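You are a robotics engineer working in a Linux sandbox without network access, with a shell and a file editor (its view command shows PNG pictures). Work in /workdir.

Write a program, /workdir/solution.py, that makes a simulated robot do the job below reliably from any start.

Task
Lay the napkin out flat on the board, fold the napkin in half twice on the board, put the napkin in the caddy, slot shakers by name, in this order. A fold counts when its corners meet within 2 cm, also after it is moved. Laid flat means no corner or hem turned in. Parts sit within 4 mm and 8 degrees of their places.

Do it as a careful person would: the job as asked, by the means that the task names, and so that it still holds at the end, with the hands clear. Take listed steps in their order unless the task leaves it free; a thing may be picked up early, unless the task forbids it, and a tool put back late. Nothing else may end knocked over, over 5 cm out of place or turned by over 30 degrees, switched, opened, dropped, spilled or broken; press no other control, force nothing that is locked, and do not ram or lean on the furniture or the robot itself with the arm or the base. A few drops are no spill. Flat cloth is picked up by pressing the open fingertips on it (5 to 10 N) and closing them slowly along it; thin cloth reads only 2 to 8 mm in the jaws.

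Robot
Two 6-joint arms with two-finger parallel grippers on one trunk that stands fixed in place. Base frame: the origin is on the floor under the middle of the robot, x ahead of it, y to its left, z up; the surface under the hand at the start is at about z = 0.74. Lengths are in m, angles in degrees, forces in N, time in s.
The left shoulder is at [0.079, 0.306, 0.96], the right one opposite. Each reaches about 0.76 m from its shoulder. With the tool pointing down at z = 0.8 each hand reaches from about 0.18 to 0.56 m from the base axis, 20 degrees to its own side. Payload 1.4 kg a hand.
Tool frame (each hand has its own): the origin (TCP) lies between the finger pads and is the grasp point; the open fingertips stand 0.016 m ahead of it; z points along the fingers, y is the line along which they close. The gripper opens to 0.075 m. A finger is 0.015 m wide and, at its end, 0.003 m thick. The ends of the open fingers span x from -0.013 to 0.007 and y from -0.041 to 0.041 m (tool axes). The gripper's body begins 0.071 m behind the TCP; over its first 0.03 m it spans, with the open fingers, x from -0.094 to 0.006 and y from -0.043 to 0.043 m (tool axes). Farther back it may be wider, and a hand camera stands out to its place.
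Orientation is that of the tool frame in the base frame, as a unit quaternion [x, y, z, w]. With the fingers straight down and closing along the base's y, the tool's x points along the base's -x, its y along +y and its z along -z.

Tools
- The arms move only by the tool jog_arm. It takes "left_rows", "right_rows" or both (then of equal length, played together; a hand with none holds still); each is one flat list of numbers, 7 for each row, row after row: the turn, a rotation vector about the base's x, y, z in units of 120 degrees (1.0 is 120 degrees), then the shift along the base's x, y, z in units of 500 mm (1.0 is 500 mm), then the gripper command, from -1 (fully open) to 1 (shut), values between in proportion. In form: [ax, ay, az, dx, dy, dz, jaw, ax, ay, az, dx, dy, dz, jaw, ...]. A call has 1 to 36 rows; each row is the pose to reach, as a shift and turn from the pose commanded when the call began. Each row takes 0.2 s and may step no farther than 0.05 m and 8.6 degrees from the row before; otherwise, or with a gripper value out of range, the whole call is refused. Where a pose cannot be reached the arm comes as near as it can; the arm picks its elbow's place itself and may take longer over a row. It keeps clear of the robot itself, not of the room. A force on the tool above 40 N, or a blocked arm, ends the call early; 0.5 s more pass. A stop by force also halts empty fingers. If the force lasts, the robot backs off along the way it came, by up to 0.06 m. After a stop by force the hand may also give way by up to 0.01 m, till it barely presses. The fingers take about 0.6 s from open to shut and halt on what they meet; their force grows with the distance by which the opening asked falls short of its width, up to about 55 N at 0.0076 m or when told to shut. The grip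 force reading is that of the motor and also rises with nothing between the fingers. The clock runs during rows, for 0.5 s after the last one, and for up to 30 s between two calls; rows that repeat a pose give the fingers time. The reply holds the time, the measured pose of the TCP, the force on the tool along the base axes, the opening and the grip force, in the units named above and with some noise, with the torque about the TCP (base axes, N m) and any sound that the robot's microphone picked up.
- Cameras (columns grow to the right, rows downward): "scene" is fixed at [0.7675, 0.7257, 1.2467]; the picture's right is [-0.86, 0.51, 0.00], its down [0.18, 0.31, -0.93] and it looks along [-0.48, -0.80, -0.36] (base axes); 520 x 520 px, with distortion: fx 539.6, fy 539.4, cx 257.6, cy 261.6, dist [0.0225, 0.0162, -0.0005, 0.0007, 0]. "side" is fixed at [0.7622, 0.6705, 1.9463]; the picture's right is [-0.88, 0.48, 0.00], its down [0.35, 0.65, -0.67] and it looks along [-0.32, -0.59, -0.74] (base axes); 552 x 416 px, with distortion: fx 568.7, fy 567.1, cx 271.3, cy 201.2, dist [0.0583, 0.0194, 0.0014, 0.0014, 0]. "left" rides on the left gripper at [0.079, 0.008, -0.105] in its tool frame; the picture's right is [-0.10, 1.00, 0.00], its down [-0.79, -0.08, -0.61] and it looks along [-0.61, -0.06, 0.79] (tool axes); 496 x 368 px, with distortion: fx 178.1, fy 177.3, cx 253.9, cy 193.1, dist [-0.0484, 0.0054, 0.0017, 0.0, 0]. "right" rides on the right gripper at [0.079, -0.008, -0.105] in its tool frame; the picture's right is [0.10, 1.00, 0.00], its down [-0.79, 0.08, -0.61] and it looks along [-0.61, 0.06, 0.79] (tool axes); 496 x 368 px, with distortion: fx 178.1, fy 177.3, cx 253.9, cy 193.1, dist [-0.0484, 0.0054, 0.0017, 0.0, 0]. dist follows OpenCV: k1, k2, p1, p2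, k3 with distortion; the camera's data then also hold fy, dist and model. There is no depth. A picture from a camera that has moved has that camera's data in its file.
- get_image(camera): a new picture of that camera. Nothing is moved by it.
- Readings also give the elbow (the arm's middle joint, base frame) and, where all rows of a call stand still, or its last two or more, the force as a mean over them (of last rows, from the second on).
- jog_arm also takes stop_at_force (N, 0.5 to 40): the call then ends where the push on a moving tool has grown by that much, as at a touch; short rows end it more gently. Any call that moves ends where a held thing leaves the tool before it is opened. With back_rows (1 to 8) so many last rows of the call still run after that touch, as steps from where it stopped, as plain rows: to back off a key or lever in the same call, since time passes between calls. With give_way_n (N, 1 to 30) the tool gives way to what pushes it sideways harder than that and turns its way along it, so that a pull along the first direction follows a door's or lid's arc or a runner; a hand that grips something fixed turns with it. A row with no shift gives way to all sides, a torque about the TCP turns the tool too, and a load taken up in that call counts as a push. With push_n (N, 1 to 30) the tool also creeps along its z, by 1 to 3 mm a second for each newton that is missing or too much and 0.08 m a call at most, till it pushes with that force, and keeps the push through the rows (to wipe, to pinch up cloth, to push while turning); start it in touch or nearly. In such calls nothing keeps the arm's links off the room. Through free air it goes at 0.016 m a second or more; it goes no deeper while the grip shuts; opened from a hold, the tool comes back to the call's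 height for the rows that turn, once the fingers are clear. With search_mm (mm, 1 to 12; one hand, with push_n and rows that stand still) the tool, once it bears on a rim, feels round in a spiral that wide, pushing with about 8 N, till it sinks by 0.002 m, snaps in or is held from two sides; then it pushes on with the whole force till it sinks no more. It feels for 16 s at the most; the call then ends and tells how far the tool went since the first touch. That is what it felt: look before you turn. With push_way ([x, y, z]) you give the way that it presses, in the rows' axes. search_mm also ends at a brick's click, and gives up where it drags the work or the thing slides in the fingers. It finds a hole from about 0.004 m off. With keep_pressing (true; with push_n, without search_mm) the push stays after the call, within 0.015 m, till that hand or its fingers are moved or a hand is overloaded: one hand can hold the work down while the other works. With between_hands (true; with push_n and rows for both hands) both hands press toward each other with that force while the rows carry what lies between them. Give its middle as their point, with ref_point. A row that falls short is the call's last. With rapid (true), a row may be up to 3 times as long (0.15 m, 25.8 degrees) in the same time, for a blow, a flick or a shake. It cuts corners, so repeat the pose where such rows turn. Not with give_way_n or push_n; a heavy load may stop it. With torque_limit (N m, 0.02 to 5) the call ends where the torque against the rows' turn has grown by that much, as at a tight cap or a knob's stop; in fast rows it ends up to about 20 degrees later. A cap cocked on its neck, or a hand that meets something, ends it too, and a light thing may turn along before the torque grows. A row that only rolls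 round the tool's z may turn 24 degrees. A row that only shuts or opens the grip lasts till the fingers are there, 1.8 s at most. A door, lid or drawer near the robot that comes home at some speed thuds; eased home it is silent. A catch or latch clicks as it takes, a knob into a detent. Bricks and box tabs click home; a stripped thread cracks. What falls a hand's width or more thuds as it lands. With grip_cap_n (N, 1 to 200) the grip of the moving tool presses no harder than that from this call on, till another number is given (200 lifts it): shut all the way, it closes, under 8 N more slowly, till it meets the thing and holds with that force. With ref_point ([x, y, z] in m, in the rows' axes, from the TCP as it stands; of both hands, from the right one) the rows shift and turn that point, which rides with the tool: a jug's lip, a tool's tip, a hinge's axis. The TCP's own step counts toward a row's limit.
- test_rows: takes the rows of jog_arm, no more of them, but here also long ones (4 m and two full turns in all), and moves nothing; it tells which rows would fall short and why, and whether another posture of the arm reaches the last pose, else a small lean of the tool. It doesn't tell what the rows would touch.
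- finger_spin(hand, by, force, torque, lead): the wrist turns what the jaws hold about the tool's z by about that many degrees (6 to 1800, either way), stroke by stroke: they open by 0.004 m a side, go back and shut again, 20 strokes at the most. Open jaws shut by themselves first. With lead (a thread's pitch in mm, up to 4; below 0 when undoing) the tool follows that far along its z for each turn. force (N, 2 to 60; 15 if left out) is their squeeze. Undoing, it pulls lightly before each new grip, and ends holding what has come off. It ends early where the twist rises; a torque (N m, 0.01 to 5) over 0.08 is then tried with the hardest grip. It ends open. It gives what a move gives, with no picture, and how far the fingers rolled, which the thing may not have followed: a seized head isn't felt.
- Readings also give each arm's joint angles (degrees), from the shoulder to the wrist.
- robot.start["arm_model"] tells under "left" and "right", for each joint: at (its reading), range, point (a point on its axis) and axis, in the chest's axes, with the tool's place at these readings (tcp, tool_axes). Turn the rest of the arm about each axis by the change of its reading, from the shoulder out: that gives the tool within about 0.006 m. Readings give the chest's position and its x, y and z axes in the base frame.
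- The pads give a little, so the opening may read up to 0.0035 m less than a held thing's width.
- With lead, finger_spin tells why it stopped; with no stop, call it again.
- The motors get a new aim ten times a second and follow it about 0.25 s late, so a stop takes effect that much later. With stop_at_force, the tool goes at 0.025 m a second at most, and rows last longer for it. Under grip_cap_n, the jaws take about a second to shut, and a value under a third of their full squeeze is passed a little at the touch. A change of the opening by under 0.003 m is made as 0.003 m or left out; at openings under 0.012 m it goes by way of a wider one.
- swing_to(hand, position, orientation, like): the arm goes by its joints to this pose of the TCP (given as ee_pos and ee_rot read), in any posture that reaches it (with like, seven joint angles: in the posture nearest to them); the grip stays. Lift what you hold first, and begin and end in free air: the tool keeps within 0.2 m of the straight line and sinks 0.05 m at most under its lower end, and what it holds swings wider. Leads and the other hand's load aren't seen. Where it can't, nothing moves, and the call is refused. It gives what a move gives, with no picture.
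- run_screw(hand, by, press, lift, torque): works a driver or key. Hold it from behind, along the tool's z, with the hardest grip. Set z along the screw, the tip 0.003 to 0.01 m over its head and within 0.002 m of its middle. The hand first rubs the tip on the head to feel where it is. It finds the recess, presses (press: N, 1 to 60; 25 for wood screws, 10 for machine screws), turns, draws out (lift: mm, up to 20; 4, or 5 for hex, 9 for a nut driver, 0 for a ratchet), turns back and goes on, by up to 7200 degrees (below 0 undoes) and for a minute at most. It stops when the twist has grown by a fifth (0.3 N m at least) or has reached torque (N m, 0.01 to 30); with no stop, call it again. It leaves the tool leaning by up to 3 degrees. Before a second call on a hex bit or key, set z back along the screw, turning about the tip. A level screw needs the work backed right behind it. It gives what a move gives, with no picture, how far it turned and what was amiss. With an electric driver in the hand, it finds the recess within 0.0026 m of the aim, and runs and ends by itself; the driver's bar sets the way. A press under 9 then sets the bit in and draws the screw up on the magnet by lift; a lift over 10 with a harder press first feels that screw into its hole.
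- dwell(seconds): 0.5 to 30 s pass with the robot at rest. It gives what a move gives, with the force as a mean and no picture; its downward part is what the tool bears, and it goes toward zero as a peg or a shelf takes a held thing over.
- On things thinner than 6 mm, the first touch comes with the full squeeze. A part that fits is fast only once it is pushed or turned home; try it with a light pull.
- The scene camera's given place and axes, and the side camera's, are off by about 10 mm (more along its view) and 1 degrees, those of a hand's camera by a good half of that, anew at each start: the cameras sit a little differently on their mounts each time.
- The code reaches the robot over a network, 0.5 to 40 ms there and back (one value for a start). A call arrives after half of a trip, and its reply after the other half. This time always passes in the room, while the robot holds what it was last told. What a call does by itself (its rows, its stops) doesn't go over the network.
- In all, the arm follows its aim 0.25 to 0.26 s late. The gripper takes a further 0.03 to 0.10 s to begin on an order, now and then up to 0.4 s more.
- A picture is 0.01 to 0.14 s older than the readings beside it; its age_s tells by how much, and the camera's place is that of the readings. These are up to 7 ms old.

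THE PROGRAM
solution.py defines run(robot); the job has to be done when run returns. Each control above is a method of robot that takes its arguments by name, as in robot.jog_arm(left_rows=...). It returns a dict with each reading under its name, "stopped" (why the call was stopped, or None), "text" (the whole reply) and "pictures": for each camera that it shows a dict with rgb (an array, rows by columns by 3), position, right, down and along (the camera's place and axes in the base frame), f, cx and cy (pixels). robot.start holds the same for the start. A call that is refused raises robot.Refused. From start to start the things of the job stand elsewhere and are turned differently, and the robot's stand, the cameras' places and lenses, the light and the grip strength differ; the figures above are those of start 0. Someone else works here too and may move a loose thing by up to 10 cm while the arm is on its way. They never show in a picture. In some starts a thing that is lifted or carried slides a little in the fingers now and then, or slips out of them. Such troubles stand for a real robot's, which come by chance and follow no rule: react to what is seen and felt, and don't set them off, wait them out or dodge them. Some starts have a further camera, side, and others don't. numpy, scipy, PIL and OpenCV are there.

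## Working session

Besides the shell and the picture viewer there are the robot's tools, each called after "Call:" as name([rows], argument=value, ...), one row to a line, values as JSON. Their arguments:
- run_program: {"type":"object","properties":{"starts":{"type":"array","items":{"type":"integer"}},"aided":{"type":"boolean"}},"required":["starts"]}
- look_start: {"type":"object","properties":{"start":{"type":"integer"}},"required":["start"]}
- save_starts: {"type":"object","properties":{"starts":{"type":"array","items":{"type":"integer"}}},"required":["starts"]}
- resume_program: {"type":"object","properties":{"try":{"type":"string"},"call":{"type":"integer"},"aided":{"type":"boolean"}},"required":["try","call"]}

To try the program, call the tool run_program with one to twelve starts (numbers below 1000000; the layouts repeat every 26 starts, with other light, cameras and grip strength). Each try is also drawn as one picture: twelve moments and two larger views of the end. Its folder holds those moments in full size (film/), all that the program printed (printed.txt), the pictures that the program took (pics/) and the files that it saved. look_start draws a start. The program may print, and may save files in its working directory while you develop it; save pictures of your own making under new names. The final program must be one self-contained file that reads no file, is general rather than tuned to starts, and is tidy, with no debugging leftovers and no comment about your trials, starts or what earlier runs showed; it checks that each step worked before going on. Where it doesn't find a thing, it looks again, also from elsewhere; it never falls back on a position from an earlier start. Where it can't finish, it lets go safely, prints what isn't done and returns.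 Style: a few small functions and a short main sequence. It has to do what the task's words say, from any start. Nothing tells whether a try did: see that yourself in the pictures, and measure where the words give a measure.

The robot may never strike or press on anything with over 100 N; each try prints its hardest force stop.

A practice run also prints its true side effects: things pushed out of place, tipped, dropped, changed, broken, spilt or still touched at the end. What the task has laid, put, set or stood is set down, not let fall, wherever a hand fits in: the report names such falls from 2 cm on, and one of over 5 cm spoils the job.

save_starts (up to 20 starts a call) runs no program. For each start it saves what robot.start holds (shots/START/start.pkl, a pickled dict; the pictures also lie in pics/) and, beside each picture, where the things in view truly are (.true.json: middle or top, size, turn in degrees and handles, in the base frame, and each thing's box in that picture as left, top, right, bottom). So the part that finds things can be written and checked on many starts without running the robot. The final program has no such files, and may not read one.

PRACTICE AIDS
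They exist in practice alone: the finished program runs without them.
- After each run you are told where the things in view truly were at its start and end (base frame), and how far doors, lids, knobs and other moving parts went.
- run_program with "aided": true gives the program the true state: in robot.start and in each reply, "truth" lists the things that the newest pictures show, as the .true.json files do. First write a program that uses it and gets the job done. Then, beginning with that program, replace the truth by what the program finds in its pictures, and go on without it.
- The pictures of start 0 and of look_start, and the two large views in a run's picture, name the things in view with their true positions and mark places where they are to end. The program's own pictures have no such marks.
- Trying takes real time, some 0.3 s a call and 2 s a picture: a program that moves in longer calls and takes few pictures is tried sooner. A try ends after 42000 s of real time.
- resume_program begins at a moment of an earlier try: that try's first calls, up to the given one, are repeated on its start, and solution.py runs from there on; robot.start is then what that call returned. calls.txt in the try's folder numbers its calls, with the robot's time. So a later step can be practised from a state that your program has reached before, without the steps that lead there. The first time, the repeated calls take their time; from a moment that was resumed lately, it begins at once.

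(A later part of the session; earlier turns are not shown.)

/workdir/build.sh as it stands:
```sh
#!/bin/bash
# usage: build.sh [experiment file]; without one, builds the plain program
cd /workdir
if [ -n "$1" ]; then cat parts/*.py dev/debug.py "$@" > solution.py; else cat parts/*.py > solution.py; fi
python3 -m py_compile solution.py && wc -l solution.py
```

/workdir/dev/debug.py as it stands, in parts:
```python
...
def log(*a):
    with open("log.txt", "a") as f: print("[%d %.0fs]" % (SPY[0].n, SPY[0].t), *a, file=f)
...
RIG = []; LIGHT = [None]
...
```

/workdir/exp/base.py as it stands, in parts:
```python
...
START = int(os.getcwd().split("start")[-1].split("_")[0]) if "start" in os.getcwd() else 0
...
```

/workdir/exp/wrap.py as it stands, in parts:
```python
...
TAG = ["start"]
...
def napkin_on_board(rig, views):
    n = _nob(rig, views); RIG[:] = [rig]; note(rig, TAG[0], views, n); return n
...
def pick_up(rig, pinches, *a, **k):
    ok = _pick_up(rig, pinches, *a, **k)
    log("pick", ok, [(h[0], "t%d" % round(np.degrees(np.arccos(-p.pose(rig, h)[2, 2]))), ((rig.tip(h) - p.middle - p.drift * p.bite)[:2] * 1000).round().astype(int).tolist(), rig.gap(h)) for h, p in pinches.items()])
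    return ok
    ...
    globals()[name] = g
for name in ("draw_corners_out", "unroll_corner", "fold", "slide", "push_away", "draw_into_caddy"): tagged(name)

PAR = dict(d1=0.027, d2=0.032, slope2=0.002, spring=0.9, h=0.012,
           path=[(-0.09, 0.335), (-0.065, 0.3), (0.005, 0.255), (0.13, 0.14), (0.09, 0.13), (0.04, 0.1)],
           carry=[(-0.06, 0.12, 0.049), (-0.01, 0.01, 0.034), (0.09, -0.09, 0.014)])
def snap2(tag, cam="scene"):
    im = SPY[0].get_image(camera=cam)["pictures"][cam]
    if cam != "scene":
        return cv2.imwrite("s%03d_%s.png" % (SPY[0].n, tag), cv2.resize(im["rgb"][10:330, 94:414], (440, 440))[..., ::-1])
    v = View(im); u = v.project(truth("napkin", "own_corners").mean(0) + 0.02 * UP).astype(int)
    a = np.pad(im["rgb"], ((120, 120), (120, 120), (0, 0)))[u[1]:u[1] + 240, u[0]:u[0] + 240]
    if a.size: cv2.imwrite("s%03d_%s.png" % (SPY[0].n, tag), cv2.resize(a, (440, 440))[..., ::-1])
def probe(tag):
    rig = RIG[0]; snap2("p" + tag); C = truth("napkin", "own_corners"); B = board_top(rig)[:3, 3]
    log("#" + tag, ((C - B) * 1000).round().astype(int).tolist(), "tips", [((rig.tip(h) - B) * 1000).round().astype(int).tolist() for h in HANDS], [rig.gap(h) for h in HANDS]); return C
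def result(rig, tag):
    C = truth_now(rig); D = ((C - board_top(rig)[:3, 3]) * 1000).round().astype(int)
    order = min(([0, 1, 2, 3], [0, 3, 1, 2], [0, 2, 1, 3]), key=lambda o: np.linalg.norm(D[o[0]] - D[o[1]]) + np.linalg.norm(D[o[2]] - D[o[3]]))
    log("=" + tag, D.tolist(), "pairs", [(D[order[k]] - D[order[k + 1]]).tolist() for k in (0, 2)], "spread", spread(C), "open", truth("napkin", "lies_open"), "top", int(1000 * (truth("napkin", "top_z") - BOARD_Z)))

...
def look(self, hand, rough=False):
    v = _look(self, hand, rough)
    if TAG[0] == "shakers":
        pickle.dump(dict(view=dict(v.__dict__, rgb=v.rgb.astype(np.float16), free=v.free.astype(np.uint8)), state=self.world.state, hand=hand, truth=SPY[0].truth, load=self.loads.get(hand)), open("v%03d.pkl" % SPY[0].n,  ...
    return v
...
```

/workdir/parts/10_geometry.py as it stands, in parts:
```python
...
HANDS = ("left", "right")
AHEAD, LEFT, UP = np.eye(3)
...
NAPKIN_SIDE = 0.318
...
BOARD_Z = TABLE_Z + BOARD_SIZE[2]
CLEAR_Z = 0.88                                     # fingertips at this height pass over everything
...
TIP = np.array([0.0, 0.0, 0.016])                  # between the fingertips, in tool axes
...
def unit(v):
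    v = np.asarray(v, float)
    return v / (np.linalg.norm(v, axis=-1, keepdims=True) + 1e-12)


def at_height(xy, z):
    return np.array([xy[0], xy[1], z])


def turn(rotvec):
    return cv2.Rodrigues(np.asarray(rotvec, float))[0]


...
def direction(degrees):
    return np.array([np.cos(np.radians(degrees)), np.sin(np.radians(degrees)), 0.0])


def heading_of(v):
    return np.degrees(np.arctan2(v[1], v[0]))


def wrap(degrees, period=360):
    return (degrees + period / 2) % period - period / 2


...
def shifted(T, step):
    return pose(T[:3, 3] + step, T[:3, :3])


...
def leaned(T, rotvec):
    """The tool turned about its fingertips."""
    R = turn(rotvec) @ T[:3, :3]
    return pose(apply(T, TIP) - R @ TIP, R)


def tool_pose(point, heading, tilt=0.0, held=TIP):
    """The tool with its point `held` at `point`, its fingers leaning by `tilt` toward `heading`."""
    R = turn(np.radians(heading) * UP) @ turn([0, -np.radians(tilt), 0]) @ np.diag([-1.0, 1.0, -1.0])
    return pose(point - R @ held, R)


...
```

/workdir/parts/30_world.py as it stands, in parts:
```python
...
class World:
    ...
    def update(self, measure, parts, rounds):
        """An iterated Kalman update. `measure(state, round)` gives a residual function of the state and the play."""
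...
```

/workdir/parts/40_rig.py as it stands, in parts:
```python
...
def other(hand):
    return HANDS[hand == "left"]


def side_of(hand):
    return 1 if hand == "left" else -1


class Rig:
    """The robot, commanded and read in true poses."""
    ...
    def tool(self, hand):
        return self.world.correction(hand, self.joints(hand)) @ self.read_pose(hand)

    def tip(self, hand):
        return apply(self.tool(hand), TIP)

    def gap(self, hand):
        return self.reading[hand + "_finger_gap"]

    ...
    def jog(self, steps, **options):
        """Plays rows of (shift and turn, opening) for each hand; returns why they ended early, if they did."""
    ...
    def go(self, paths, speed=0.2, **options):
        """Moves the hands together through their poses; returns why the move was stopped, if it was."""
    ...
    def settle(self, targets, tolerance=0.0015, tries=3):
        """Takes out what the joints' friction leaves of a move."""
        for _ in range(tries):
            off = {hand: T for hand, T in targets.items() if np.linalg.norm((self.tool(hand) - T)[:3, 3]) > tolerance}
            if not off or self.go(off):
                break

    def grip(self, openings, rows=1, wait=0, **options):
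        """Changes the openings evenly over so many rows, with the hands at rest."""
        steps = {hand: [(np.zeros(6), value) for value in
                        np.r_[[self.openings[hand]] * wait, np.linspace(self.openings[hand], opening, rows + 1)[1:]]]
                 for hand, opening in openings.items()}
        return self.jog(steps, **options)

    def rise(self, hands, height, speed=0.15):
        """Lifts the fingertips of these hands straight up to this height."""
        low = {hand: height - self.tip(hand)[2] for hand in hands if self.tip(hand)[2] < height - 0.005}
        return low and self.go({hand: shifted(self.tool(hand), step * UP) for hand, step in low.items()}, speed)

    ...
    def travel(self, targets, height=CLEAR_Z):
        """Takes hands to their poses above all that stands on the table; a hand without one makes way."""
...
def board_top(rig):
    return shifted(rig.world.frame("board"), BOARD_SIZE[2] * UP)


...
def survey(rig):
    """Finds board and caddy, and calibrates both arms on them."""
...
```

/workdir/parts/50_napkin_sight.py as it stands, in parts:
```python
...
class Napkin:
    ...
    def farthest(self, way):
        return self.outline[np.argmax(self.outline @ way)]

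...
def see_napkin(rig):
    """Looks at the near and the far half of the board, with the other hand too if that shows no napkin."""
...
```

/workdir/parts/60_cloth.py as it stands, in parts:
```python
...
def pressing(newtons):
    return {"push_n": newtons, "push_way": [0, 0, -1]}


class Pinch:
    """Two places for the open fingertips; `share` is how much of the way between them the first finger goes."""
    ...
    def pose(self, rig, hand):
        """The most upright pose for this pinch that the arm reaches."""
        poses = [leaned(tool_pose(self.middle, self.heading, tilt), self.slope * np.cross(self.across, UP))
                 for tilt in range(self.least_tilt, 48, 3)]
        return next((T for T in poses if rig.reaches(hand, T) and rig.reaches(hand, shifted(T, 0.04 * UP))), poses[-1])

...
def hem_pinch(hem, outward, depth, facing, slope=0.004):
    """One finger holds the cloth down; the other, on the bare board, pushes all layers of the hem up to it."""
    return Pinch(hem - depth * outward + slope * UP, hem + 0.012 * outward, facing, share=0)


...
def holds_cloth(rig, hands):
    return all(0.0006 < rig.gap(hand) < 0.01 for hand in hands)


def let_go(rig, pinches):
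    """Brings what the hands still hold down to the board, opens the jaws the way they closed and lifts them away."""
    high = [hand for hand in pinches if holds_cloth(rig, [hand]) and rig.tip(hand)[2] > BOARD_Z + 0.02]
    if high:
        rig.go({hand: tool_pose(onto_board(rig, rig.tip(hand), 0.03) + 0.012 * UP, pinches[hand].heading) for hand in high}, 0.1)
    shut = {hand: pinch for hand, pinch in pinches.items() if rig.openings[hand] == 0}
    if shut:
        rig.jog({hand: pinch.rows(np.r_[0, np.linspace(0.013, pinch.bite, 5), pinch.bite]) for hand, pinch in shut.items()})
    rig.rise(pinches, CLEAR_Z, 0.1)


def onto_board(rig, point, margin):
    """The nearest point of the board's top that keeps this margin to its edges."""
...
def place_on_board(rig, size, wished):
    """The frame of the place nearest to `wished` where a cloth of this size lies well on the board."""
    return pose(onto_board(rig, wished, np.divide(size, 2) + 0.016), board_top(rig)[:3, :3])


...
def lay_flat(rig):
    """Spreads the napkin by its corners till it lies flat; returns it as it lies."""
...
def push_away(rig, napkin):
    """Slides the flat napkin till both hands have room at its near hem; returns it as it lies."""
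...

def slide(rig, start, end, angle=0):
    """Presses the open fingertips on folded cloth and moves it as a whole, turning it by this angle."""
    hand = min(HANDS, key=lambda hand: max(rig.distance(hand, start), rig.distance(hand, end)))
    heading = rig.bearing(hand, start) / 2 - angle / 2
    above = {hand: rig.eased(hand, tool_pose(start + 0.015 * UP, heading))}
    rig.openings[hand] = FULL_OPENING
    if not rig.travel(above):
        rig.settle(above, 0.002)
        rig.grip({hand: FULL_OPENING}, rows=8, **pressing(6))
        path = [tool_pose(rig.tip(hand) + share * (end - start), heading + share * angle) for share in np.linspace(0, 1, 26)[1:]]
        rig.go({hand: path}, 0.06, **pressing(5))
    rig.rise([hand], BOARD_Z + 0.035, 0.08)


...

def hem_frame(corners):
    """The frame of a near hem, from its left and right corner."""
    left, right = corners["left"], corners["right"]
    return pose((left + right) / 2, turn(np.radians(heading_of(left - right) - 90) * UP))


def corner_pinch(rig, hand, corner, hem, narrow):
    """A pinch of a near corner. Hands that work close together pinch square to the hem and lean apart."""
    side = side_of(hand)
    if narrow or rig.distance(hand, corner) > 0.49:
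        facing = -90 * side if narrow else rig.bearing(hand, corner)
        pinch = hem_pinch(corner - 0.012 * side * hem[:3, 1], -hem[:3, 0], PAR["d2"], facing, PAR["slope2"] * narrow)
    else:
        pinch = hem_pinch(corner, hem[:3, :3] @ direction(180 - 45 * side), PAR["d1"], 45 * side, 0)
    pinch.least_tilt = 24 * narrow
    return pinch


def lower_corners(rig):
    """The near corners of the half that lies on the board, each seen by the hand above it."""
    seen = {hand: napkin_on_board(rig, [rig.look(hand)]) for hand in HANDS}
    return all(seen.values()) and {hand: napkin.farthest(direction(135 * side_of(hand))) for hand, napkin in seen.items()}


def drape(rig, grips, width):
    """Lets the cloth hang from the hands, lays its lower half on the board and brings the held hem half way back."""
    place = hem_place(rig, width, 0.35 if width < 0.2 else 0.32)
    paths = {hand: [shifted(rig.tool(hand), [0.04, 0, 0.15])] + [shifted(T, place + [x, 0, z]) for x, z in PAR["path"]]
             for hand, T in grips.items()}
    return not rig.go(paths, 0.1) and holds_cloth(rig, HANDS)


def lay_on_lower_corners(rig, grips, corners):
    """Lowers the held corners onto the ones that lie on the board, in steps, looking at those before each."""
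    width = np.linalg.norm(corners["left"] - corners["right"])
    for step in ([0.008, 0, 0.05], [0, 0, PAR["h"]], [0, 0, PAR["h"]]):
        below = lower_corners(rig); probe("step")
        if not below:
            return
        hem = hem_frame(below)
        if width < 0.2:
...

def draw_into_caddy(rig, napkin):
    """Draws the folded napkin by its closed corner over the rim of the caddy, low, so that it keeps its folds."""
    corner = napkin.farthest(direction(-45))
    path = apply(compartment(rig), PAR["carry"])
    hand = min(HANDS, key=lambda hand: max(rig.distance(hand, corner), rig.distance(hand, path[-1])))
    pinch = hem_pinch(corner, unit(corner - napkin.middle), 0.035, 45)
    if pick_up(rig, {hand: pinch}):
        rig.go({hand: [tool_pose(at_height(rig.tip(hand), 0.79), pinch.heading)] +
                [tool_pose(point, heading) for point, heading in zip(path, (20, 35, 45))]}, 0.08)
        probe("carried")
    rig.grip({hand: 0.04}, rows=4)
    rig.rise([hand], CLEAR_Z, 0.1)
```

View /workdir/tmp/m.png

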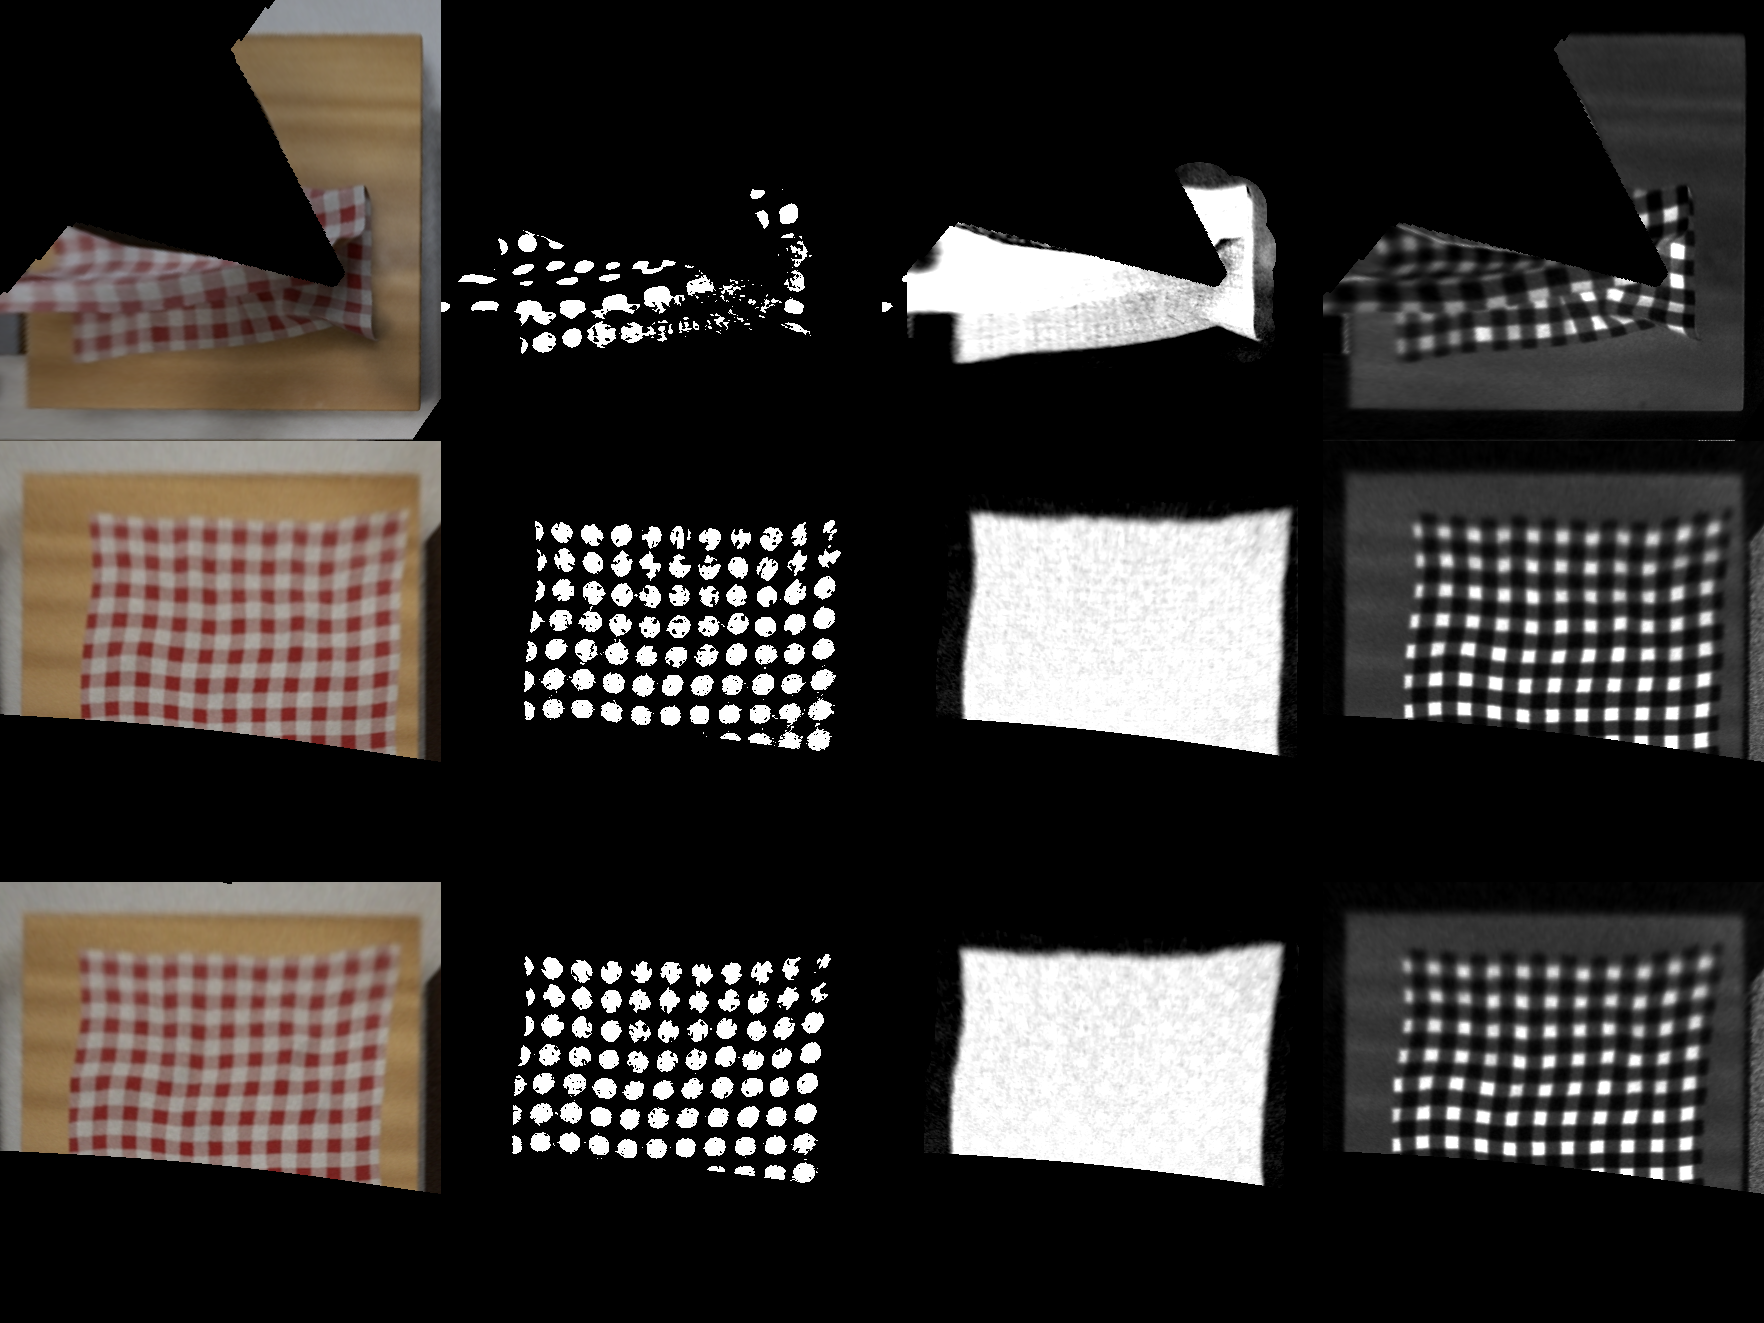

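```bash
cd /workdir; cp parts/60_cloth.py tmp/60_old.py; python3 - <<'E'
s=open('parts/60_cloth.py').read()
a=s.index("def slide("); b=s.index("def draw_into_caddy")
new='''def hem_frame(corners):
    """The frame of a near hem, from its left and right corner."""
    left, right = corners["left"], corners["right"]
    return pose((left + right) / 2, turn(np.radians(heading_of(left - right) - 90) * UP))


def corner_pinch(hand, corner, hem):
    """The weave gives differently at the near corners: the left is pushed in along its diagonal, the right pleated."""
    side = side_of(hand)
    inward, across = (hem[:3, :3] @ direction(angle * side) for angle in (-45, 45))
    if hand == "left":
        return hem_pinch(corner, -inward, 0.027, 45, 0)
    middle = corner + PAR["inset"] * inward
    return Pinch(middle - PAR["bite"] / 2 * across, middle + PAR["bite"] / 2 * across, 45)


def near_corners(napkin):
    return {hand: napkin.farthest(direction(135 * side_of(hand))) for hand in HANDS}


def drape(rig, grips):
    """Lets the cloth hang from the hands, lays its lower half on the board and brings the held hem half way back."""
    place = place_on_board(rig, (0.04, NAPKIN_SIDE + 0.01), (0.32, 0))[:3, 3] + [0.025, 0.03, 0]
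    steps = [(-0.09, 0.335), (-0.065, 0.3), (0.005, 0.255), (0.13, 0.14), (0.09, 0.115)]
    paths = {hand: [shifted(rig.tool(hand), [0.04, 0, 0.15])] +
             [shifted(T, place + [x, side_of(hand) * NAPKIN_SIDE / 2, z]) for x, z in steps] for hand, T in grips.items()}
    return not rig.go(paths, 0.1) and holds_cloth(rig, HANDS)


def lay_on_lower_corners(rig, grips, pinches):
    """Lowers the held corners onto the ones on the board and lets go of one after the other, so the hem is never taut."""
    def over(hand, x, slack, z):
        return pose(below[hand], hem_frame(below)[:3, :3]) @ shifted(grips[hand], [x, -side_of(hand) * slack, z])

    below = near_corners(napkin_on_board(rig, [rig.look(hand) for hand in HANDS]))
    rig.go({hand: [over(hand, 0.06, 0.002, 0.095), over(hand, 0.03, 0.002, 0.07)] for hand in HANDS}, 0.06)
    for hand in HANDS:
        seen = napkin_on_board(rig, [rig.look(hand)])
        if seen and np.linalg.norm(near_corners(seen)[hand] - below[hand]) < 0.02:
            below[hand] = near_corners(seen)[hand]
    first = PAR["first"]
    rig.go({hand: over(hand, 0.008, 0.012 * (hand != first), 0.03) for hand in HANDS}, 0.06)
    for hand in (first, other(first)):
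        target = {hand: over(hand, *PAR[hand])}
        rig.go(target, 0.05)
        rig.settle(target); probe("placed" + hand[0])
        let_go(rig, {hand: pinches[hand]}, BOARD_Z + 0.04)


def fold_by_corners(rig, napkin):
    """Lifts the napkin by its near corners and folds it; returns whether it was picked up."""
    corners = {"left": napkin.corners[1], "right": napkin.corners[2]}
    hem = hem_frame(corners)
    pinches = {hand: corner_pinch(hand, corner, hem) for hand, corner in corners.items()}
    held = pick_up(rig, pinches)
    if held:
        grips = {}
        for hand, pinch in pinches.items():
            inset = (pinch.middle + pinch.drift * pinch.bite - corners[hand]) @ hem[:3, :3] * [1, 1, 0]
            R = hem[:3, :3].T @ rig.tool(hand)[:3, :3]
            grips[hand] = pose(inset - R @ TIP, R)
        if drape(rig, grips):
            lay_on_lower_corners(rig, grips, pinches)
    let_go(rig, pinches)
    return held


'''
s=s[:a]+new+s[b:]
s=s.replace("def let_go(rig, pinches):","def let_go(rig, pinches, height=CLEAR_Z):").replace("    rig.rise(pinches, CLEAR_Z, 0.1)\n\n\ndef onto_board","    rig.rise(pinches, height, 0.1)\n\n\ndef onto_board")
open('parts/60_cloth.py','w').write(s)
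s=open('exp/wrap.py').read()
s=s.replace('"fold", "slide", ','"fold_by_corners", ')
s=s.replace("PAR = dict(d1=0.027,","PAR = dict(inset=0.012, bite=0.045, first='right', left=(-0.002, -0.003, 0.011), right=(-0.006, 0.0, 0.011), d1=0.027,")
open('exp/wrap.py','w').write(s)
E
cat > exp/p11.py <<'E'
def close_on(rig, hand, bite, to, force=10, step=0.003):
    rig.grip({hand: bite}, rows=7, **pressing(force))
    ops = np.r_[np.linspace(bite, to, int((bite - to) / step) + 1)[1:], to, to, to]
    if rig.jog({hand: [(np.zeros(6), o) for o in ops]}, **pressing(force)): rig.grip({hand: to}, rows=3)
def ridge(rig, hand, pinch, V):
    board = board_top(rig); T = pinch.pose(rig, hand); rig.openings[hand] = V.get("pre", pinch.bite)
    rig.travel({hand: shifted(T, 0.05 * UP)}); rig.look(hand)
    above = {hand: shifted(board_top(rig) @ np.linalg.inv(board) @ T, 0.013 * UP)}
    rig.go(above, 0.1); rig.settle(above)
    if V.get("pre"):
        close_on(rig, hand, V["pre"], 0.022, 7); rig.go(above, 0.05); rig.grip({hand: pinch.bite}, rows=3); rig.settle(above); snap2("pre", hand)
    for k in range(3):
        close_on(rig, hand, pinch.bite, 0.0); log("closed", rig.gap(hand)); snap2("shut", hand); probe("shut")
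        if rig.gap(hand) < 0.0048: break
        rig.grip({hand: pinch.bite}, rows=14, **pressing(7)); rig.go(above, 0.05); rig.settle(above); probe("reopened"); snap2("reopened", hand)
    rig.rise([hand], BOARD_Z + 0.024, 0.05)
    return holds_cloth(rig, [hand])
GENTLE = [(0, 0.175), (0.13, 0.115), (0.235, 0.014), (0.26, 0.012)]
STEEP = [(0.03, 0.19), (0.21, 0.014), (0.26, 0.012)]
LANDINGS = dict(a=(STEEP, 0.12, -1, 0), b=(GENTLE, 0.12, -1, 0), c=(GENTLE, 0.24, -1, 0), d=(GENTLE, 0.12, 1, 0), e=(GENTLE, 0.12, 1, 35), f=(STEEP, 0.05, -1, 0))
def fold_middle(rig, n, V):
    C = n.corners; bite = 0.075
    near, far = (C[1] + C[2]) / 2, (C[0] + C[3]) / 2; along = unit(C[1] - C[2] + C[0] - C[3]); f = V.get("f", 0.42)
    centre = near + f * (far - near); hand = "left"
    pinch = Pinch(centre - bite / 2 * along, centre + bite / 2 * along, 0); log("centre", ((centre - board_top(rig)[:3, 3]) * 1000).round(), hand)
    if not ridge(rig, hand, pinch, V): return let_go(rig, {hand: pinch})
    B = board_top(rig)[:3, 3]; rig.go({hand: shifted(rig.tool(hand), 0.06 * UP)}, 0.1)
    for name in V["order"]:
        steps, speed, sign, lean = LANDINGS[name]; way = sign * LEFT
        P = lambda s, z: leaned(tool_pose(at_height([centre[0], B[1]], BOARD_Z + z) + (s - 0.13) * way, 0), -sign * np.radians(lean) * AHEAD)
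        rig.go({hand: [tool_pose(at_height(rig.tip(hand), BOARD_Z + 0.19), 0), P(steps[0][0], 0.19), P(*steps[0])]}, 0.15); rig.grip({hand: 0.0}, rows=3); probe("top" + name)
        rig.go({hand: [P(s, z) for s, z in steps[1:]]}, speed); probe("down" + name)
    snap2("down2", hand)
    rig.jog({hand: [(np.r_[way * o / 2, 0, 0, 0], o) for o in (0.013, 0.03, 0.045, 0.06, 0.075, 0.075)]}); probe("opened")
    rig.rise([hand], CLEAR_Z, 0.08)
ORDERS = ["abcde", "bcdef", "cdefa", "defab", "efabc", "fabcd"]
def experiment(robot):
    k = (START // 26 - 1) % 12; V = dict(order=ORDERS[k % 6], f=(0.38, 0.45)[k // 6]); CAP[0] = 170
    if k % 2: V["pre"] = 0.042
    if k % 3 == 1: V["p"] = dict(first="left")
    if k % 3 == 2: V["p"] = dict(inset=0.026, bite=0.056)
    PAR.update(V.get("p", {})); log("V", V)
    rig = Rig(robot); survey(rig); RIG[:] = [rig]
    n = lay_flat(rig); log("FLAT"); CAP[0] = 330
    while not fold_by_corners(rig, push_away(rig, n)): n = lay_flat(rig)
    TAG[0] = "strip"; n = see_napkin(rig); result(rig, "strip")
    TAG[0] = "fold2"; fold_middle(rig, n, V); TAG[0] = "square"; n = see_napkin(rig); result(rig, "square")
E
./build.sh exp/base.py exp/wrap.py exp/p11.py; python3 - <<'E'
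import numpy as np
exec(open('/workdir/parts/10_geometry.py').read())
T=leaned(tool_pose(np.zeros(3),0),-1*np.radians(35)*AHEAD); print(T[:3,2])
print([2+26*k for k in range(61,73)])
E
```

```text
1540 solution.py
[ 0.         -0.57357644 -0.81915204]
[1588, 1614, 1640, 1666, 1692, 1718, 1744, 1770, 1796, 1822, 1848, 1874]
```

Call:
run_program(starts=[1588,1614,1640,1666,1692,1718,1744,1770,1796,1822,1848,1874], aided=true)

```text
start 1588: the program ran to its end; ended at 220 s after 155 calls; force stops 0; side effects: none; picture: runs/103_start1588/film.png
truly, at the start (base frame, m): napkin middle [0.481, 0.127, 0.775], its own corners [[0.637, 0.094, 0.763], [0.554, 0.27, 0.763], [0.365, 0.101, 0.765], [0.424, -0.023, 0.763]], 45% lying open; board top [0.515, 0.082, 0.762], turned -90.0 degrees; caddy top [0.453, -0.27, 0.746], turned -90.0 degrees; cheese shaker middle [0.625, 0.341, 0.788], turned 95.0 degrees; chili shaker middle [0.319, 0.401, 0.778], turned -155.0 degrees; basil shaker middle [0.598, 0.429, 0.788], turned 10.0 degrees; garlic shaker middle [0.419, 0.372, 0.788], turned -5.0 degrees; fennel shaker middle [0.486, 0.45, 0.788], turned 114.0 degrees; board middle [0.515, 0.082, 0.751], turned -90.0 degrees; shaker stand middle [0.518, 0.405, 0.753], turned -88.0 degrees; caddy middle [0.489, -0.27, 0.755], turned -90.0 degrees
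truly, at the end (base frame, m): napkin middle [0.466, 0.17, 0.768], its own corners [[0.394, 0.104, 0.77], [0.408, 0.095, 0.783], [0.395, 0.093, 0.765], [0.388, 0.114, 0.766]], 27% lying open; board top [0.515, 0.082, 0.762], turned -90.0 degrees; caddy top [0.453, -0.27, 0.746], turned -90.0 degrees; cheese shaker middle [0.625, 0.341, 0.788], turned 95.0 degrees; chili shaker middle [0.319, 0.401, 0.778], turned -155.0 degrees; basil shaker middle [0.598, 0.429, 0.788], turned 10.0 degrees; garlic shaker middle [0.419, 0.372, 0.788], turned -5.0 degrees; fennel shaker middle [0.486, 0.45, 0.788], turned 114.0 degrees; board middle [0.515, 0.082, 0.751], turned -90.0 degrees; shaker stand middle [0.518, 0.405, 0.753], turned -88.0 degrees; caddy middle [0.489, -0.27, 0.755], turned -90.0 degrees

start 1614: the program ran to its end; ended at 243 s after 163 calls; force stops 0; side effects: none; picture: runs/103_start1614/film.png
truly, at the start (base frame, m): napkin middle [0.481, 0.127, 0.775], its own corners [[0.637, 0.095, 0.763], [0.554, 0.27, 0.763], [0.365, 0.101, 0.765], [0.424, -0.023, 0.763]], 45% lying open; board top [0.515, 0.082, 0.762], turned -90.0 degrees; caddy top [0.453, -0.27, 0.746], turned -90.0 degrees; cheese shaker middle [0.625, 0.342, 0.788], turned 95.0 degrees; chili shaker middle [0.319, 0.401, 0.778], turned -155.0 degrees; basil shaker middle [0.598, 0.429, 0.788], turned 10.0 degrees; garlic shaker middle [0.419, 0.372, 0.788], turned -5.0 degrees; fennel shaker middle [0.486, 0.45, 0.788], turned 114.0 degrees; board middle [0.515, 0.082, 0.751], turned -90.0 degrees; shaker stand middle [0.518, 0.405, 0.753], turned -88.0 degrees; caddy middle [0.489, -0.27, 0.755], turned -90.0 degrees
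truly, at the end (base frame, m): napkin middle [0.475, -0.005, 0.769], its own corners [[0.401, 0.04, 0.763], [0.441, 0.111, 0.765], [0.398, 0.098, 0.763], [0.386, 0.016, 0.763]], 32% lying open; board top [0.515, 0.082, 0.762], turned -90.0 degrees; caddy top [0.453, -0.27, 0.746], turned -90.0 degrees; cheese shaker middle [0.625, 0.342, 0.788], turned 95.0 degrees; chili shaker middle [0.319, 0.401, 0.778], turned -155.0 degrees; basil shaker middle [0.598, 0.429, 0.788], turned 10.0 degrees; garlic shaker middle [0.419, 0.372, 0.788], turned -5.0 degrees; fennel shaker middle [0.486, 0.45, 0.788], turned 114.0 degrees; board middle [0.515, 0.082, 0.751], turned -90.0 degrees; shaker stand middle [0.518, 0.405, 0.753], turned -88.0 degrees; caddy middle [0.489, -0.27, 0.755], turned -90.0 degrees

start 1640: the program ran to its end; ended at 253 s after 168 calls; force stops 0; side effects: none; picture: runs/103_start1640/film.png
truly, at the start (base frame, m): napkin middle [0.481, 0.127, 0.775], its own corners [[0.637, 0.094, 0.763], [0.554, 0.27, 0.763], [0.365, 0.101, 0.765], [0.424, -0.023, 0.763]], 45% lying open; board top [0.515, 0.082, 0.762], turned -90.0 degrees; caddy top [0.453, -0.27, 0.746], turned -90.0 degrees; cheese shaker middle [0.625, 0.341, 0.788], turned 95.0 degrees; chili shaker middle [0.319, 0.401, 0.778], turned -155.0 degrees; basil shaker middle [0.598, 0.429, 0.788], turned 10.0 degrees; garlic shaker middle [0.419, 0.372, 0.788], turned -5.0 degrees; fennel shaker middle [0.486, 0.45, 0.788], turned 114.0 degrees; board middle [0.515, 0.082, 0.751], turned -90.0 degrees; shaker stand middle [0.518, 0.405, 0.753], turned -88.0 degrees; caddy middle [0.489, -0.27, 0.755], turned -90.0 degrees
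truly, at the end (base frame, m): napkin middle [0.478, -0.016, 0.77], its own corners [[0.402, 0.038, 0.763], [0.423, 0.065, 0.762], [0.412, 0.077, 0.764], [0.414, -0.015, 0.762]], 27% lying open; board top [0.515, 0.082, 0.762], turned -90.0 degrees; caddy top [0.453, -0.27, 0.746], turned -90.0 degrees; cheese shaker middle [0.625, 0.341, 0.788], turned 95.0 degrees; chili shaker middle [0.319, 0.401, 0.778], turned -155.0 degrees; basil shaker middle [0.598, 0.429, 0.788], turned 10.0 degrees; garlic shaker middle [0.419, 0.372, 0.788], turned -5.0 degrees; fennel shaker middle [0.486, 0.45, 0.788], turned 114.0 degrees; board middle [0.515, 0.082, 0.751], turned -90.0 degrees; shaker stand middle [0.518, 0.405, 0.753], turned -88.0 degrees; caddy middle [0.489, -0.27, 0.755], turned -90.0 degrees

start 1666: the program ran to its end; ended at 248 s after 165 calls; force stops 0; side effects: none; picture: runs/103_start1666/film.png
truly, at the start (base frame, m): napkin middle [0.481, 0.127, 0.775], its own corners [[0.637, 0.095, 0.763], [0.554, 0.27, 0.763], [0.365, 0.101, 0.765], [0.424, -0.023, 0.763]], 45% lying open; board top [0.515, 0.082, 0.762], turned -90.0 degrees; caddy top [0.453, -0.27, 0.746], turned -90.0 degrees; cheese shaker middle [0.625, 0.342, 0.788], turned 95.0 degrees; chili shaker middle [0.319, 0.401, 0.778], turned -155.0 degrees; basil shaker middle [0.598, 0.429, 0.788], turned 10.0 degrees; garlic shaker middle [0.419, 0.372, 0.788], turned -5.0 degrees; fennel shaker middle [0.486, 0.45, 0.788], turned 114.0 degrees; board middle [0.515, 0.082, 0.751], turned -90.0 degrees; caddy middle [0.489, -0.27, 0.755], turned -90.0 degrees; shaker stand middle [0.518, 0.405, 0.753], turned -88.0 degrees
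truly, at the end (base frame, m): napkin middle [0.455, 0.009, 0.77], its own corners [[0.375, 0.07, 0.763], [0.409, 0.114, 0.763], [0.379, 0.11, 0.763], [0.422, 0.036, 0.763]], 29% lying open; board top [0.515, 0.082, 0.762], turned -90.0 degrees; caddy top [0.453, -0.27, 0.746], turned -90.0 degrees; cheese shaker middle [0.625, 0.342, 0.788], turned 95.0 degrees; chili shaker middle [0.319, 0.401, 0.778], turned -155.0 degrees; basil shaker middle [0.598, 0.429, 0.788], turned 10.0 degrees; garlic shaker middle [0.419, 0.372, 0.788], turned -5.0 degrees; fennel shaker middle [0.486, 0.45, 0.788], turned 114.0 degrees; board middle [0.515, 0.082, 0.751], turned -90.0 degrees; shaker stand middle [0.518, 0.405, 0.753], turned -88.0 degrees; caddy middle [0.489, -0.27, 0.755], turned -90.0 degrees

start 1692: the program ran to its end; ended at 237 s after 155 calls; force stops 0; side effects: none; picture: runs/103_start1692/film.png
truly, at the start (base frame, m): napkin middle [0.481, 0.127, 0.775], its own corners [[0.637, 0.095, 0.763], [0.554, 0.27, 0.763], [0.365, 0.101, 0.765], [0.424, -0.023, 0.763]], 45% lying open; board top [0.515, 0.082, 0.762], turned -90.0 degrees; caddy top [0.453, -0.27, 0.746], turned -90.0 degrees; cheese shaker middle [0.625, 0.342, 0.788], turned 95.0 degrees; chili shaker middle [0.319, 0.401, 0.778], turned -155.0 degrees; basil shaker middle [0.598, 0.429, 0.788], turned 10.0 degrees; garlic shaker middle [0.419, 0.372, 0.788], turned -5.0 degrees; fennel shaker middle [0.486, 0.45, 0.788], turned 114.0 degrees; board middle [0.515, 0.082, 0.751], turned -90.0 degrees; caddy middle [0.489, -0.27, 0.755], turned -90.0 degrees; shaker stand middle [0.518, 0.405, 0.753], turned -88.0 degrees
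truly, at the end (base frame, m): napkin middle [0.429, 0.001, 0.768], its own corners [[0.353, 0.076, 0.763], [0.33, 0.054, 0.763], [0.394, 0.06, 0.776], [0.37, 0.069, 0.763]], 26% lying open; board top [0.515, 0.082, 0.762], turned -90.0 degrees; caddy top [0.453, -0.27, 0.746], turned -90.0 degrees; cheese shaker middle [0.625, 0.342, 0.788], turned 95.0 degrees; chili shaker middle [0.319, 0.401, 0.778], turned -155.0 degrees; basil shaker middle [0.598, 0.429, 0.788], turned 10.0 degrees; garlic shaker middle [0.419, 0.372, 0.788], turned -5.0 degrees; fennel shaker middle [0.486, 0.45, 0.788], turned 114.0 degrees; board middle [0.515, 0.082, 0.751], turned -90.0 degrees; shaker stand middle [0.518, 0.405, 0.753], turned -88.0 degrees; caddy middle [0.489, -0.27, 0.755], turned -90.0 degrees

start 1718: the program ran to its end; ended at 258 s after 150 calls; force stops 0; side effects: none; picture: runs/103_start1718/film.png
truly, at the start (base frame, m): napkin middle [0.481, 0.127, 0.775], its own corners [[0.637, 0.095, 0.763], [0.554, 0.27, 0.763], [0.365, 0.101, 0.765], [0.424, -0.023, 0.763]], 45% lying open; board top [0.515, 0.082, 0.762], turned -90.0 degrees; caddy top [0.453, -0.27, 0.746], turned -90.0 degrees; cheese shaker middle [0.625, 0.342, 0.788], turned 95.0 degrees; chili shaker middle [0.319, 0.401, 0.778], turned -155.0 degrees; basil shaker middle [0.598, 0.429, 0.788], turned 10.0 degrees; garlic shaker middle [0.419, 0.372, 0.788], turned -5.0 degrees; fennel shaker middle [0.486, 0.45, 0.788], turned 114.0 degrees; board middle [0.515, 0.082, 0.751], turned -90.0 degrees; shaker stand middle [0.518, 0.405, 0.753], turned -88.0 degrees; caddy middle [0.489, -0.27, 0.755], turned -90.0 degrees
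truly, at the end (base frame, m): napkin middle [0.467, 0.104, 0.766], its own corners [[0.387, -0.044, 0.763], [0.4, 0.249, 0.763], [0.406, 0.231, 0.766], [0.389, -0.022, 0.764]], 45% lying open; board top [0.515, 0.082, 0.762], turned -90.0 degrees; caddy top [0.453, -0.27, 0.746], turned -90.0 degrees; cheese shaker middle [0.625, 0.342, 0.788], turned 95.0 degrees; chili shaker middle [0.319, 0.401, 0.778], turned -155.0 degrees; basil shaker middle [0.598, 0.429, 0.788], turned 10.0 degrees; garlic shaker middle [0.419, 0.372, 0.788], turned -5.0 degrees; fennel shaker middle [0.486, 0.45, 0.788], turned 114.0 degrees; board middle [0.515, 0.082, 0.751], turned -90.0 degrees; shaker stand middle [0.518, 0.405, 0.753], turned -88.0 degrees; caddy middle [0.489, -0.27, 0.755], turned -90.0 degrees

start 1744: the program ran to its end; ended at 210 s after 149 calls; force stops 0; side effects: none; picture: runs/103_start1744/film.png
truly, at the start (base frame, m): napkin middle [0.481, 0.127, 0.775], its own corners [[0.637, 0.095, 0.763], [0.554, 0.27, 0.763], [0.365, 0.101, 0.765], [0.424, -0.023, 0.763]], 45% lying open; board top [0.515, 0.082, 0.762], turned -90.0 degrees; caddy top [0.453, -0.27, 0.746], turned -90.0 degrees; cheese shaker middle [0.625, 0.342, 0.788], turned 95.0 degrees; chili shaker middle [0.319, 0.401, 0.778], turned -155.0 degrees; basil shaker middle [0.598, 0.429, 0.788], turned 10.0 degrees; garlic shaker middle [0.419, 0.372, 0.788], turned -5.0 degrees; fennel shaker middle [0.486, 0.45, 0.788], turned 114.0 degrees; board middle [0.515, 0.082, 0.751], turned -90.0 degrees; caddy middle [0.489, -0.27, 0.755], turned -90.0 degrees; shaker stand middle [0.518, 0.405, 0.753], turned -88.0 degrees
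truly, at the end (base frame, m): napkin middle [0.467, 0.145, 0.769], its own corners [[0.401, 0.041, 0.763], [0.412, 0.074, 0.763], [0.412, 0.114, 0.763], [0.395, 0.082, 0.767]], 28% lying open; board top [0.515, 0.082, 0.762], turned -90.0 degrees; caddy top [0.453, -0.27, 0.746], turned -90.0 degrees; cheese shaker middle [0.625, 0.342, 0.788], turned 95.0 degrees; chili shaker middle [0.319, 0.401, 0.778], turned -155.0 degrees; basil shaker middle [0.598, 0.429, 0.788], turned 10.0 degrees; garlic shaker middle [0.419, 0.372, 0.788], turned -5.0 degrees; fennel shaker middle [0.486, 0.45, 0.788], turned 114.0 degrees; board middle [0.515, 0.082, 0.751], turned -90.0 degrees; shaker stand middle [0.518, 0.405, 0.753], turned -88.0 degrees; caddy middle [0.489, -0.27, 0.755], turned -90.0 degrees

start 1770: the program ran to its end; ended at 257 s after 177 calls; force stops 0; side effects: none; picture: runs/103_start1770/film.png
truly, at the start (base frame, m): napkin middle [0.481, 0.127, 0.775], its own corners [[0.637, 0.095, 0.763], [0.554, 0.27, 0.763], [0.365, 0.101, 0.765], [0.424, -0.023, 0.763]], 45% lying open; board top [0.515, 0.082, 0.762], turned -90.0 degrees; caddy top [0.453, -0.27, 0.746], turned -90.0 degrees; cheese shaker middle [0.625, 0.342, 0.788], turned 95.0 degrees; chili shaker middle [0.319, 0.401, 0.778], turned -155.0 degrees; basil shaker middle [0.598, 0.429, 0.788], turned 10.0 degrees; garlic shaker middle [0.419, 0.372, 0.788], turned -5.0 degrees; fennel shaker middle [0.486, 0.45, 0.788], turned 114.0 degrees; board middle [0.515, 0.082, 0.751], turned -90.0 degrees; caddy middle [0.489, -0.27, 0.755], turned -90.0 degrees; shaker stand middle [0.518, 0.405, 0.753], turned -88.0 degrees
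truly, at the end (base frame, m): napkin middle [0.438, -0.001, 0.77], its own corners [[0.358, 0.041, 0.763], [0.379, 0.094, 0.763], [0.365, 0.099, 0.763], [0.365, 0.007, 0.762]], 29% lying open; board top [0.515, 0.082, 0.762], turned -90.0 degrees; caddy top [0.453, -0.27, 0.746], turned -90.0 degrees; cheese shaker middle [0.625, 0.342, 0.788], turned 95.0 degrees; chili shaker middle [0.319, 0.401, 0.778], turned -155.0 degrees; basil shaker middle [0.598, 0.429, 0.788], turned 10.0 degrees; garlic shaker middle [0.419, 0.372, 0.788], turned -5.0 degrees; fennel shaker middle [0.486, 0.45, 0.788], turned 114.0 degrees; board middle [0.515, 0.082, 0.751], turned -90.0 degrees; shaker stand middle [0.518, 0.405, 0.753], turned -88.0 degrees; caddy middle [0.489, -0.27, 0.755], turned -90.0 degrees

start 1796: the program ran to its end; ended at 171 s after 111 calls; force stops 0; side effects: napkin is still touched; picture: runs/103_start1796/film.png
truly, at the start (base frame, m): napkin middle [0.481, 0.127, 0.775], its own corners [[0.637, 0.094, 0.763], [0.554, 0.27, 0.763], [0.365, 0.101, 0.765], [0.424, -0.023, 0.763]], 45% lying open; board top [0.515, 0.082, 0.762], turned -90.0 degrees; caddy top [0.453, -0.27, 0.746], turned -90.0 degrees; cheese shaker middle [0.625, 0.341, 0.788], turned 95.0 degrees; chili shaker middle [0.319, 0.401, 0.778], turned -155.0 degrees; basil shaker middle [0.598, 0.429, 0.788], turned 10.0 degrees; garlic shaker middle [0.419, 0.372, 0.788], turned -5.0 degrees; fennel shaker middle [0.486, 0.45, 0.788], turned 114.0 degrees; board middle [0.515, 0.082, 0.751], turned -90.0 degrees; shaker stand middle [0.518, 0.405, 0.753], turned -88.0 degrees; caddy middle [0.489, -0.27, 0.755], turned -90.0 degrees
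truly, at the end (base frame, m): napkin middle [0.483, 0.081, 0.764], its own corners [[0.641, -0.076, 0.763], [0.646, 0.227, 0.763], [0.354, 0.201, 0.763], [0.327, -0.073, 0.763]], 93% lying open; board top [0.515, 0.082, 0.762], turned -90.0 degrees; caddy top [0.453, -0.27, 0.746], turned -90.0 degrees; cheese shaker middle [0.625, 0.341, 0.788], turned 95.0 degrees; chili shaker middle [0.319, 0.401, 0.778], turned -155.0 degrees; basil shaker middle [0.598, 0.429, 0.788], turned 10.0 degrees; garlic shaker middle [0.419, 0.372, 0.788], turned -5.0 degrees; fennel shaker middle [0.486, 0.45, 0.788], turned 114.0 degrees; board middle [0.515, 0.082, 0.751], turned -90.0 degrees; shaker stand middle [0.518, 0.405, 0.753], turned -88.0 degrees; caddy middle [0.489, -0.27, 0.755], turned -90.0 degrees

start 1822: the program ran to its end; ended at 225 s after 147 calls; force stops 0; side effects: none; picture: runs/103_start1822/film.png
truly, at the start (base frame, m): napkin middle [0.481, 0.127, 0.775], its own corners [[0.637, 0.094, 0.763], [0.554, 0.27, 0.763], [0.365, 0.101, 0.765], [0.424, -0.023, 0.763]], 45% lying open; board top [0.515, 0.082, 0.762], turned -90.0 degrees; caddy top [0.453, -0.27, 0.746], turned -90.0 degrees; cheese shaker middle [0.625, 0.341, 0.788], turned 95.0 degrees; chili shaker middle [0.319, 0.401, 0.778], turned -155.0 degrees; basil shaker middle [0.598, 0.429, 0.788], turned 10.0 degrees; garlic shaker middle [0.419, 0.372, 0.788], turned -5.0 degrees; fennel shaker middle [0.486, 0.45, 0.788], turned 114.0 degrees; board middle [0.515, 0.082, 0.751], turned -90.0 degrees; caddy middle [0.489, -0.27, 0.755], turned -90.0 degrees; shaker stand middle [0.518, 0.405, 0.753], turned -88.0 degrees
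truly, at the end (base frame, m): napkin middle [0.447, 0.11, 0.766], its own corners [[0.339, -0.012, 0.763], [0.395, 0.262, 0.763], [0.386, 0.25, 0.763], [0.355, -0.005, 0.772]], 47% lying open; board top [0.515, 0.082, 0.762], turned -90.0 degrees; caddy top [0.453, -0.27, 0.746], turned -90.0 degrees; cheese shaker middle [0.625, 0.341, 0.788], turned 95.0 degrees; chili shaker middle [0.319, 0.401, 0.778], turned -155.0 degrees; basil shaker middle [0.598, 0.429, 0.788], turned 10.0 degrees; garlic shaker middle [0.419, 0.372, 0.788], turned -5.0 degrees; fennel shaker middle [0.486, 0.45, 0.788], turned 114.0 degrees; board middle [0.515, 0.082, 0.751], turned -90.0 degrees; shaker stand middle [0.518, 0.405, 0.753], turned -88.0 degrees; caddy middle [0.489, -0.27, 0.755], turned -90.0 degrees

start 1848: the program ran to its end; ended at 221 s after 152 calls; force stops 0; side effects: none; picture: runs/103_start1848/film.png
truly, at the start (base frame, m): napkin middle [0.481, 0.127, 0.775], its own corners [[0.637, 0.094, 0.763], [0.554, 0.27, 0.763], [0.365, 0.101, 0.765], [0.424, -0.023, 0.763]], 45% lying open; board top [0.515, 0.082, 0.762], turned -90.0 degrees; caddy top [0.453, -0.27, 0.746], turned -90.0 degrees; cheese shaker middle [0.625, 0.341, 0.788], turned 95.0 degrees; chili shaker middle [0.319, 0.401, 0.778], turned -155.0 degrees; basil shaker middle [0.598, 0.429, 0.788], turned 10.0 degrees; garlic shaker middle [0.419, 0.372, 0.788], turned -5.0 degrees; fennel shaker middle [0.486, 0.45, 0.788], turned 114.0 degrees; board middle [0.515, 0.082, 0.751], turned -90.0 degrees; caddy middle [0.489, -0.27, 0.755], turned -90.0 degrees; shaker stand middle [0.518, 0.405, 0.753], turned -88.0 degrees
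truly, at the end (base frame, m): napkin middle [0.444, -0.005, 0.769], its own corners [[0.369, 0.062, 0.763], [0.383, 0.082, 0.772], [0.413, 0.075, 0.769], [0.377, 0.046, 0.763]], 25% lying open; board top [0.515, 0.082, 0.762], turned -90.0 degrees; caddy top [0.453, -0.27, 0.746], turned -90.0 degrees; cheese shaker middle [0.625, 0.341, 0.788], turned 95.0 degrees; chili shaker middle [0.319, 0.401, 0.778], turned -155.0 degrees; basil shaker middle [0.598, 0.429, 0.788], turned 10.0 degrees; garlic shaker middle [0.419, 0.372, 0.788], turned -5.0 degrees; fennel shaker middle [0.486, 0.45, 0.788], turned 114.0 degrees; board middle [0.515, 0.082, 0.751], turned -90.0 degrees; shaker stand middle [0.518, 0.405, 0.753], turned -88.0 degrees; caddy middle [0.489, -0.27, 0.755], turned -90.0 degrees

start 1874: the program ran to its end; ended at 225 s after 148 calls; force stops 0; side effects: none; picture: runs/103_start1874/film.png
truly, at the start (base frame, m): napkin middle [0.481, 0.127, 0.775], its own corners [[0.637, 0.094, 0.763], [0.554, 0.27, 0.763], [0.365, 0.101, 0.765], [0.424, -0.023, 0.763]], 45% lying open; board top [0.515, 0.082, 0.762], turned -90.0 degrees; caddy top [0.453, -0.27, 0.746], turned -90.0 degrees; cheese shaker middle [0.625, 0.341, 0.788], turned 95.0 degrees; chili shaker middle [0.319, 0.401, 0.778], turned -155.0 degrees; basil shaker middle [0.598, 0.429, 0.788], turned 10.0 degrees; garlic shaker middle [0.419, 0.372, 0.788], turned -5.0 degrees; fennel shaker middle [0.486, 0.45, 0.788], turned 114.0 degrees; board middle [0.515, 0.082, 0.751], turned -90.0 degrees; shaker stand middle [0.518, 0.405, 0.753], turned -88.0 degrees; caddy middle [0.489, -0.27, 0.755], turned -90.0 degrees
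truly, at the end (base frame, m): napkin middle [0.483, 0.15, 0.767], its own corners [[0.407, 0.08, 0.764], [0.43, 0.057, 0.763], [0.414, 0.067, 0.767], [0.409, 0.11, 0.786]], 27% lying open; board top [0.515, 0.082, 0.762], turned -90.0 degrees; caddy top [0.453, -0.27, 0.746], turned -90.0 degrees; cheese shaker middle [0.625, 0.341, 0.788], turned 95.0 degrees; chili shaker middle [0.319, 0.401, 0.778], turned -155.0 degrees; basil shaker middle [0.598, 0.429, 0.788], turned 10.0 degrees; garlic shaker middle [0.419, 0.372, 0.788], turned -5.0 degrees; fennel shaker middle [0.486, 0.45, 0.788], turned 114.0 degrees; board middle [0.515, 0.082, 0.751], turned -90.0 degrees; shaker stand middle [0.518, 0.405, 0.753], turned -88.0 degrees; caddy middle [0.489, -0.27, 0.755], turned -90.0 degrees
```

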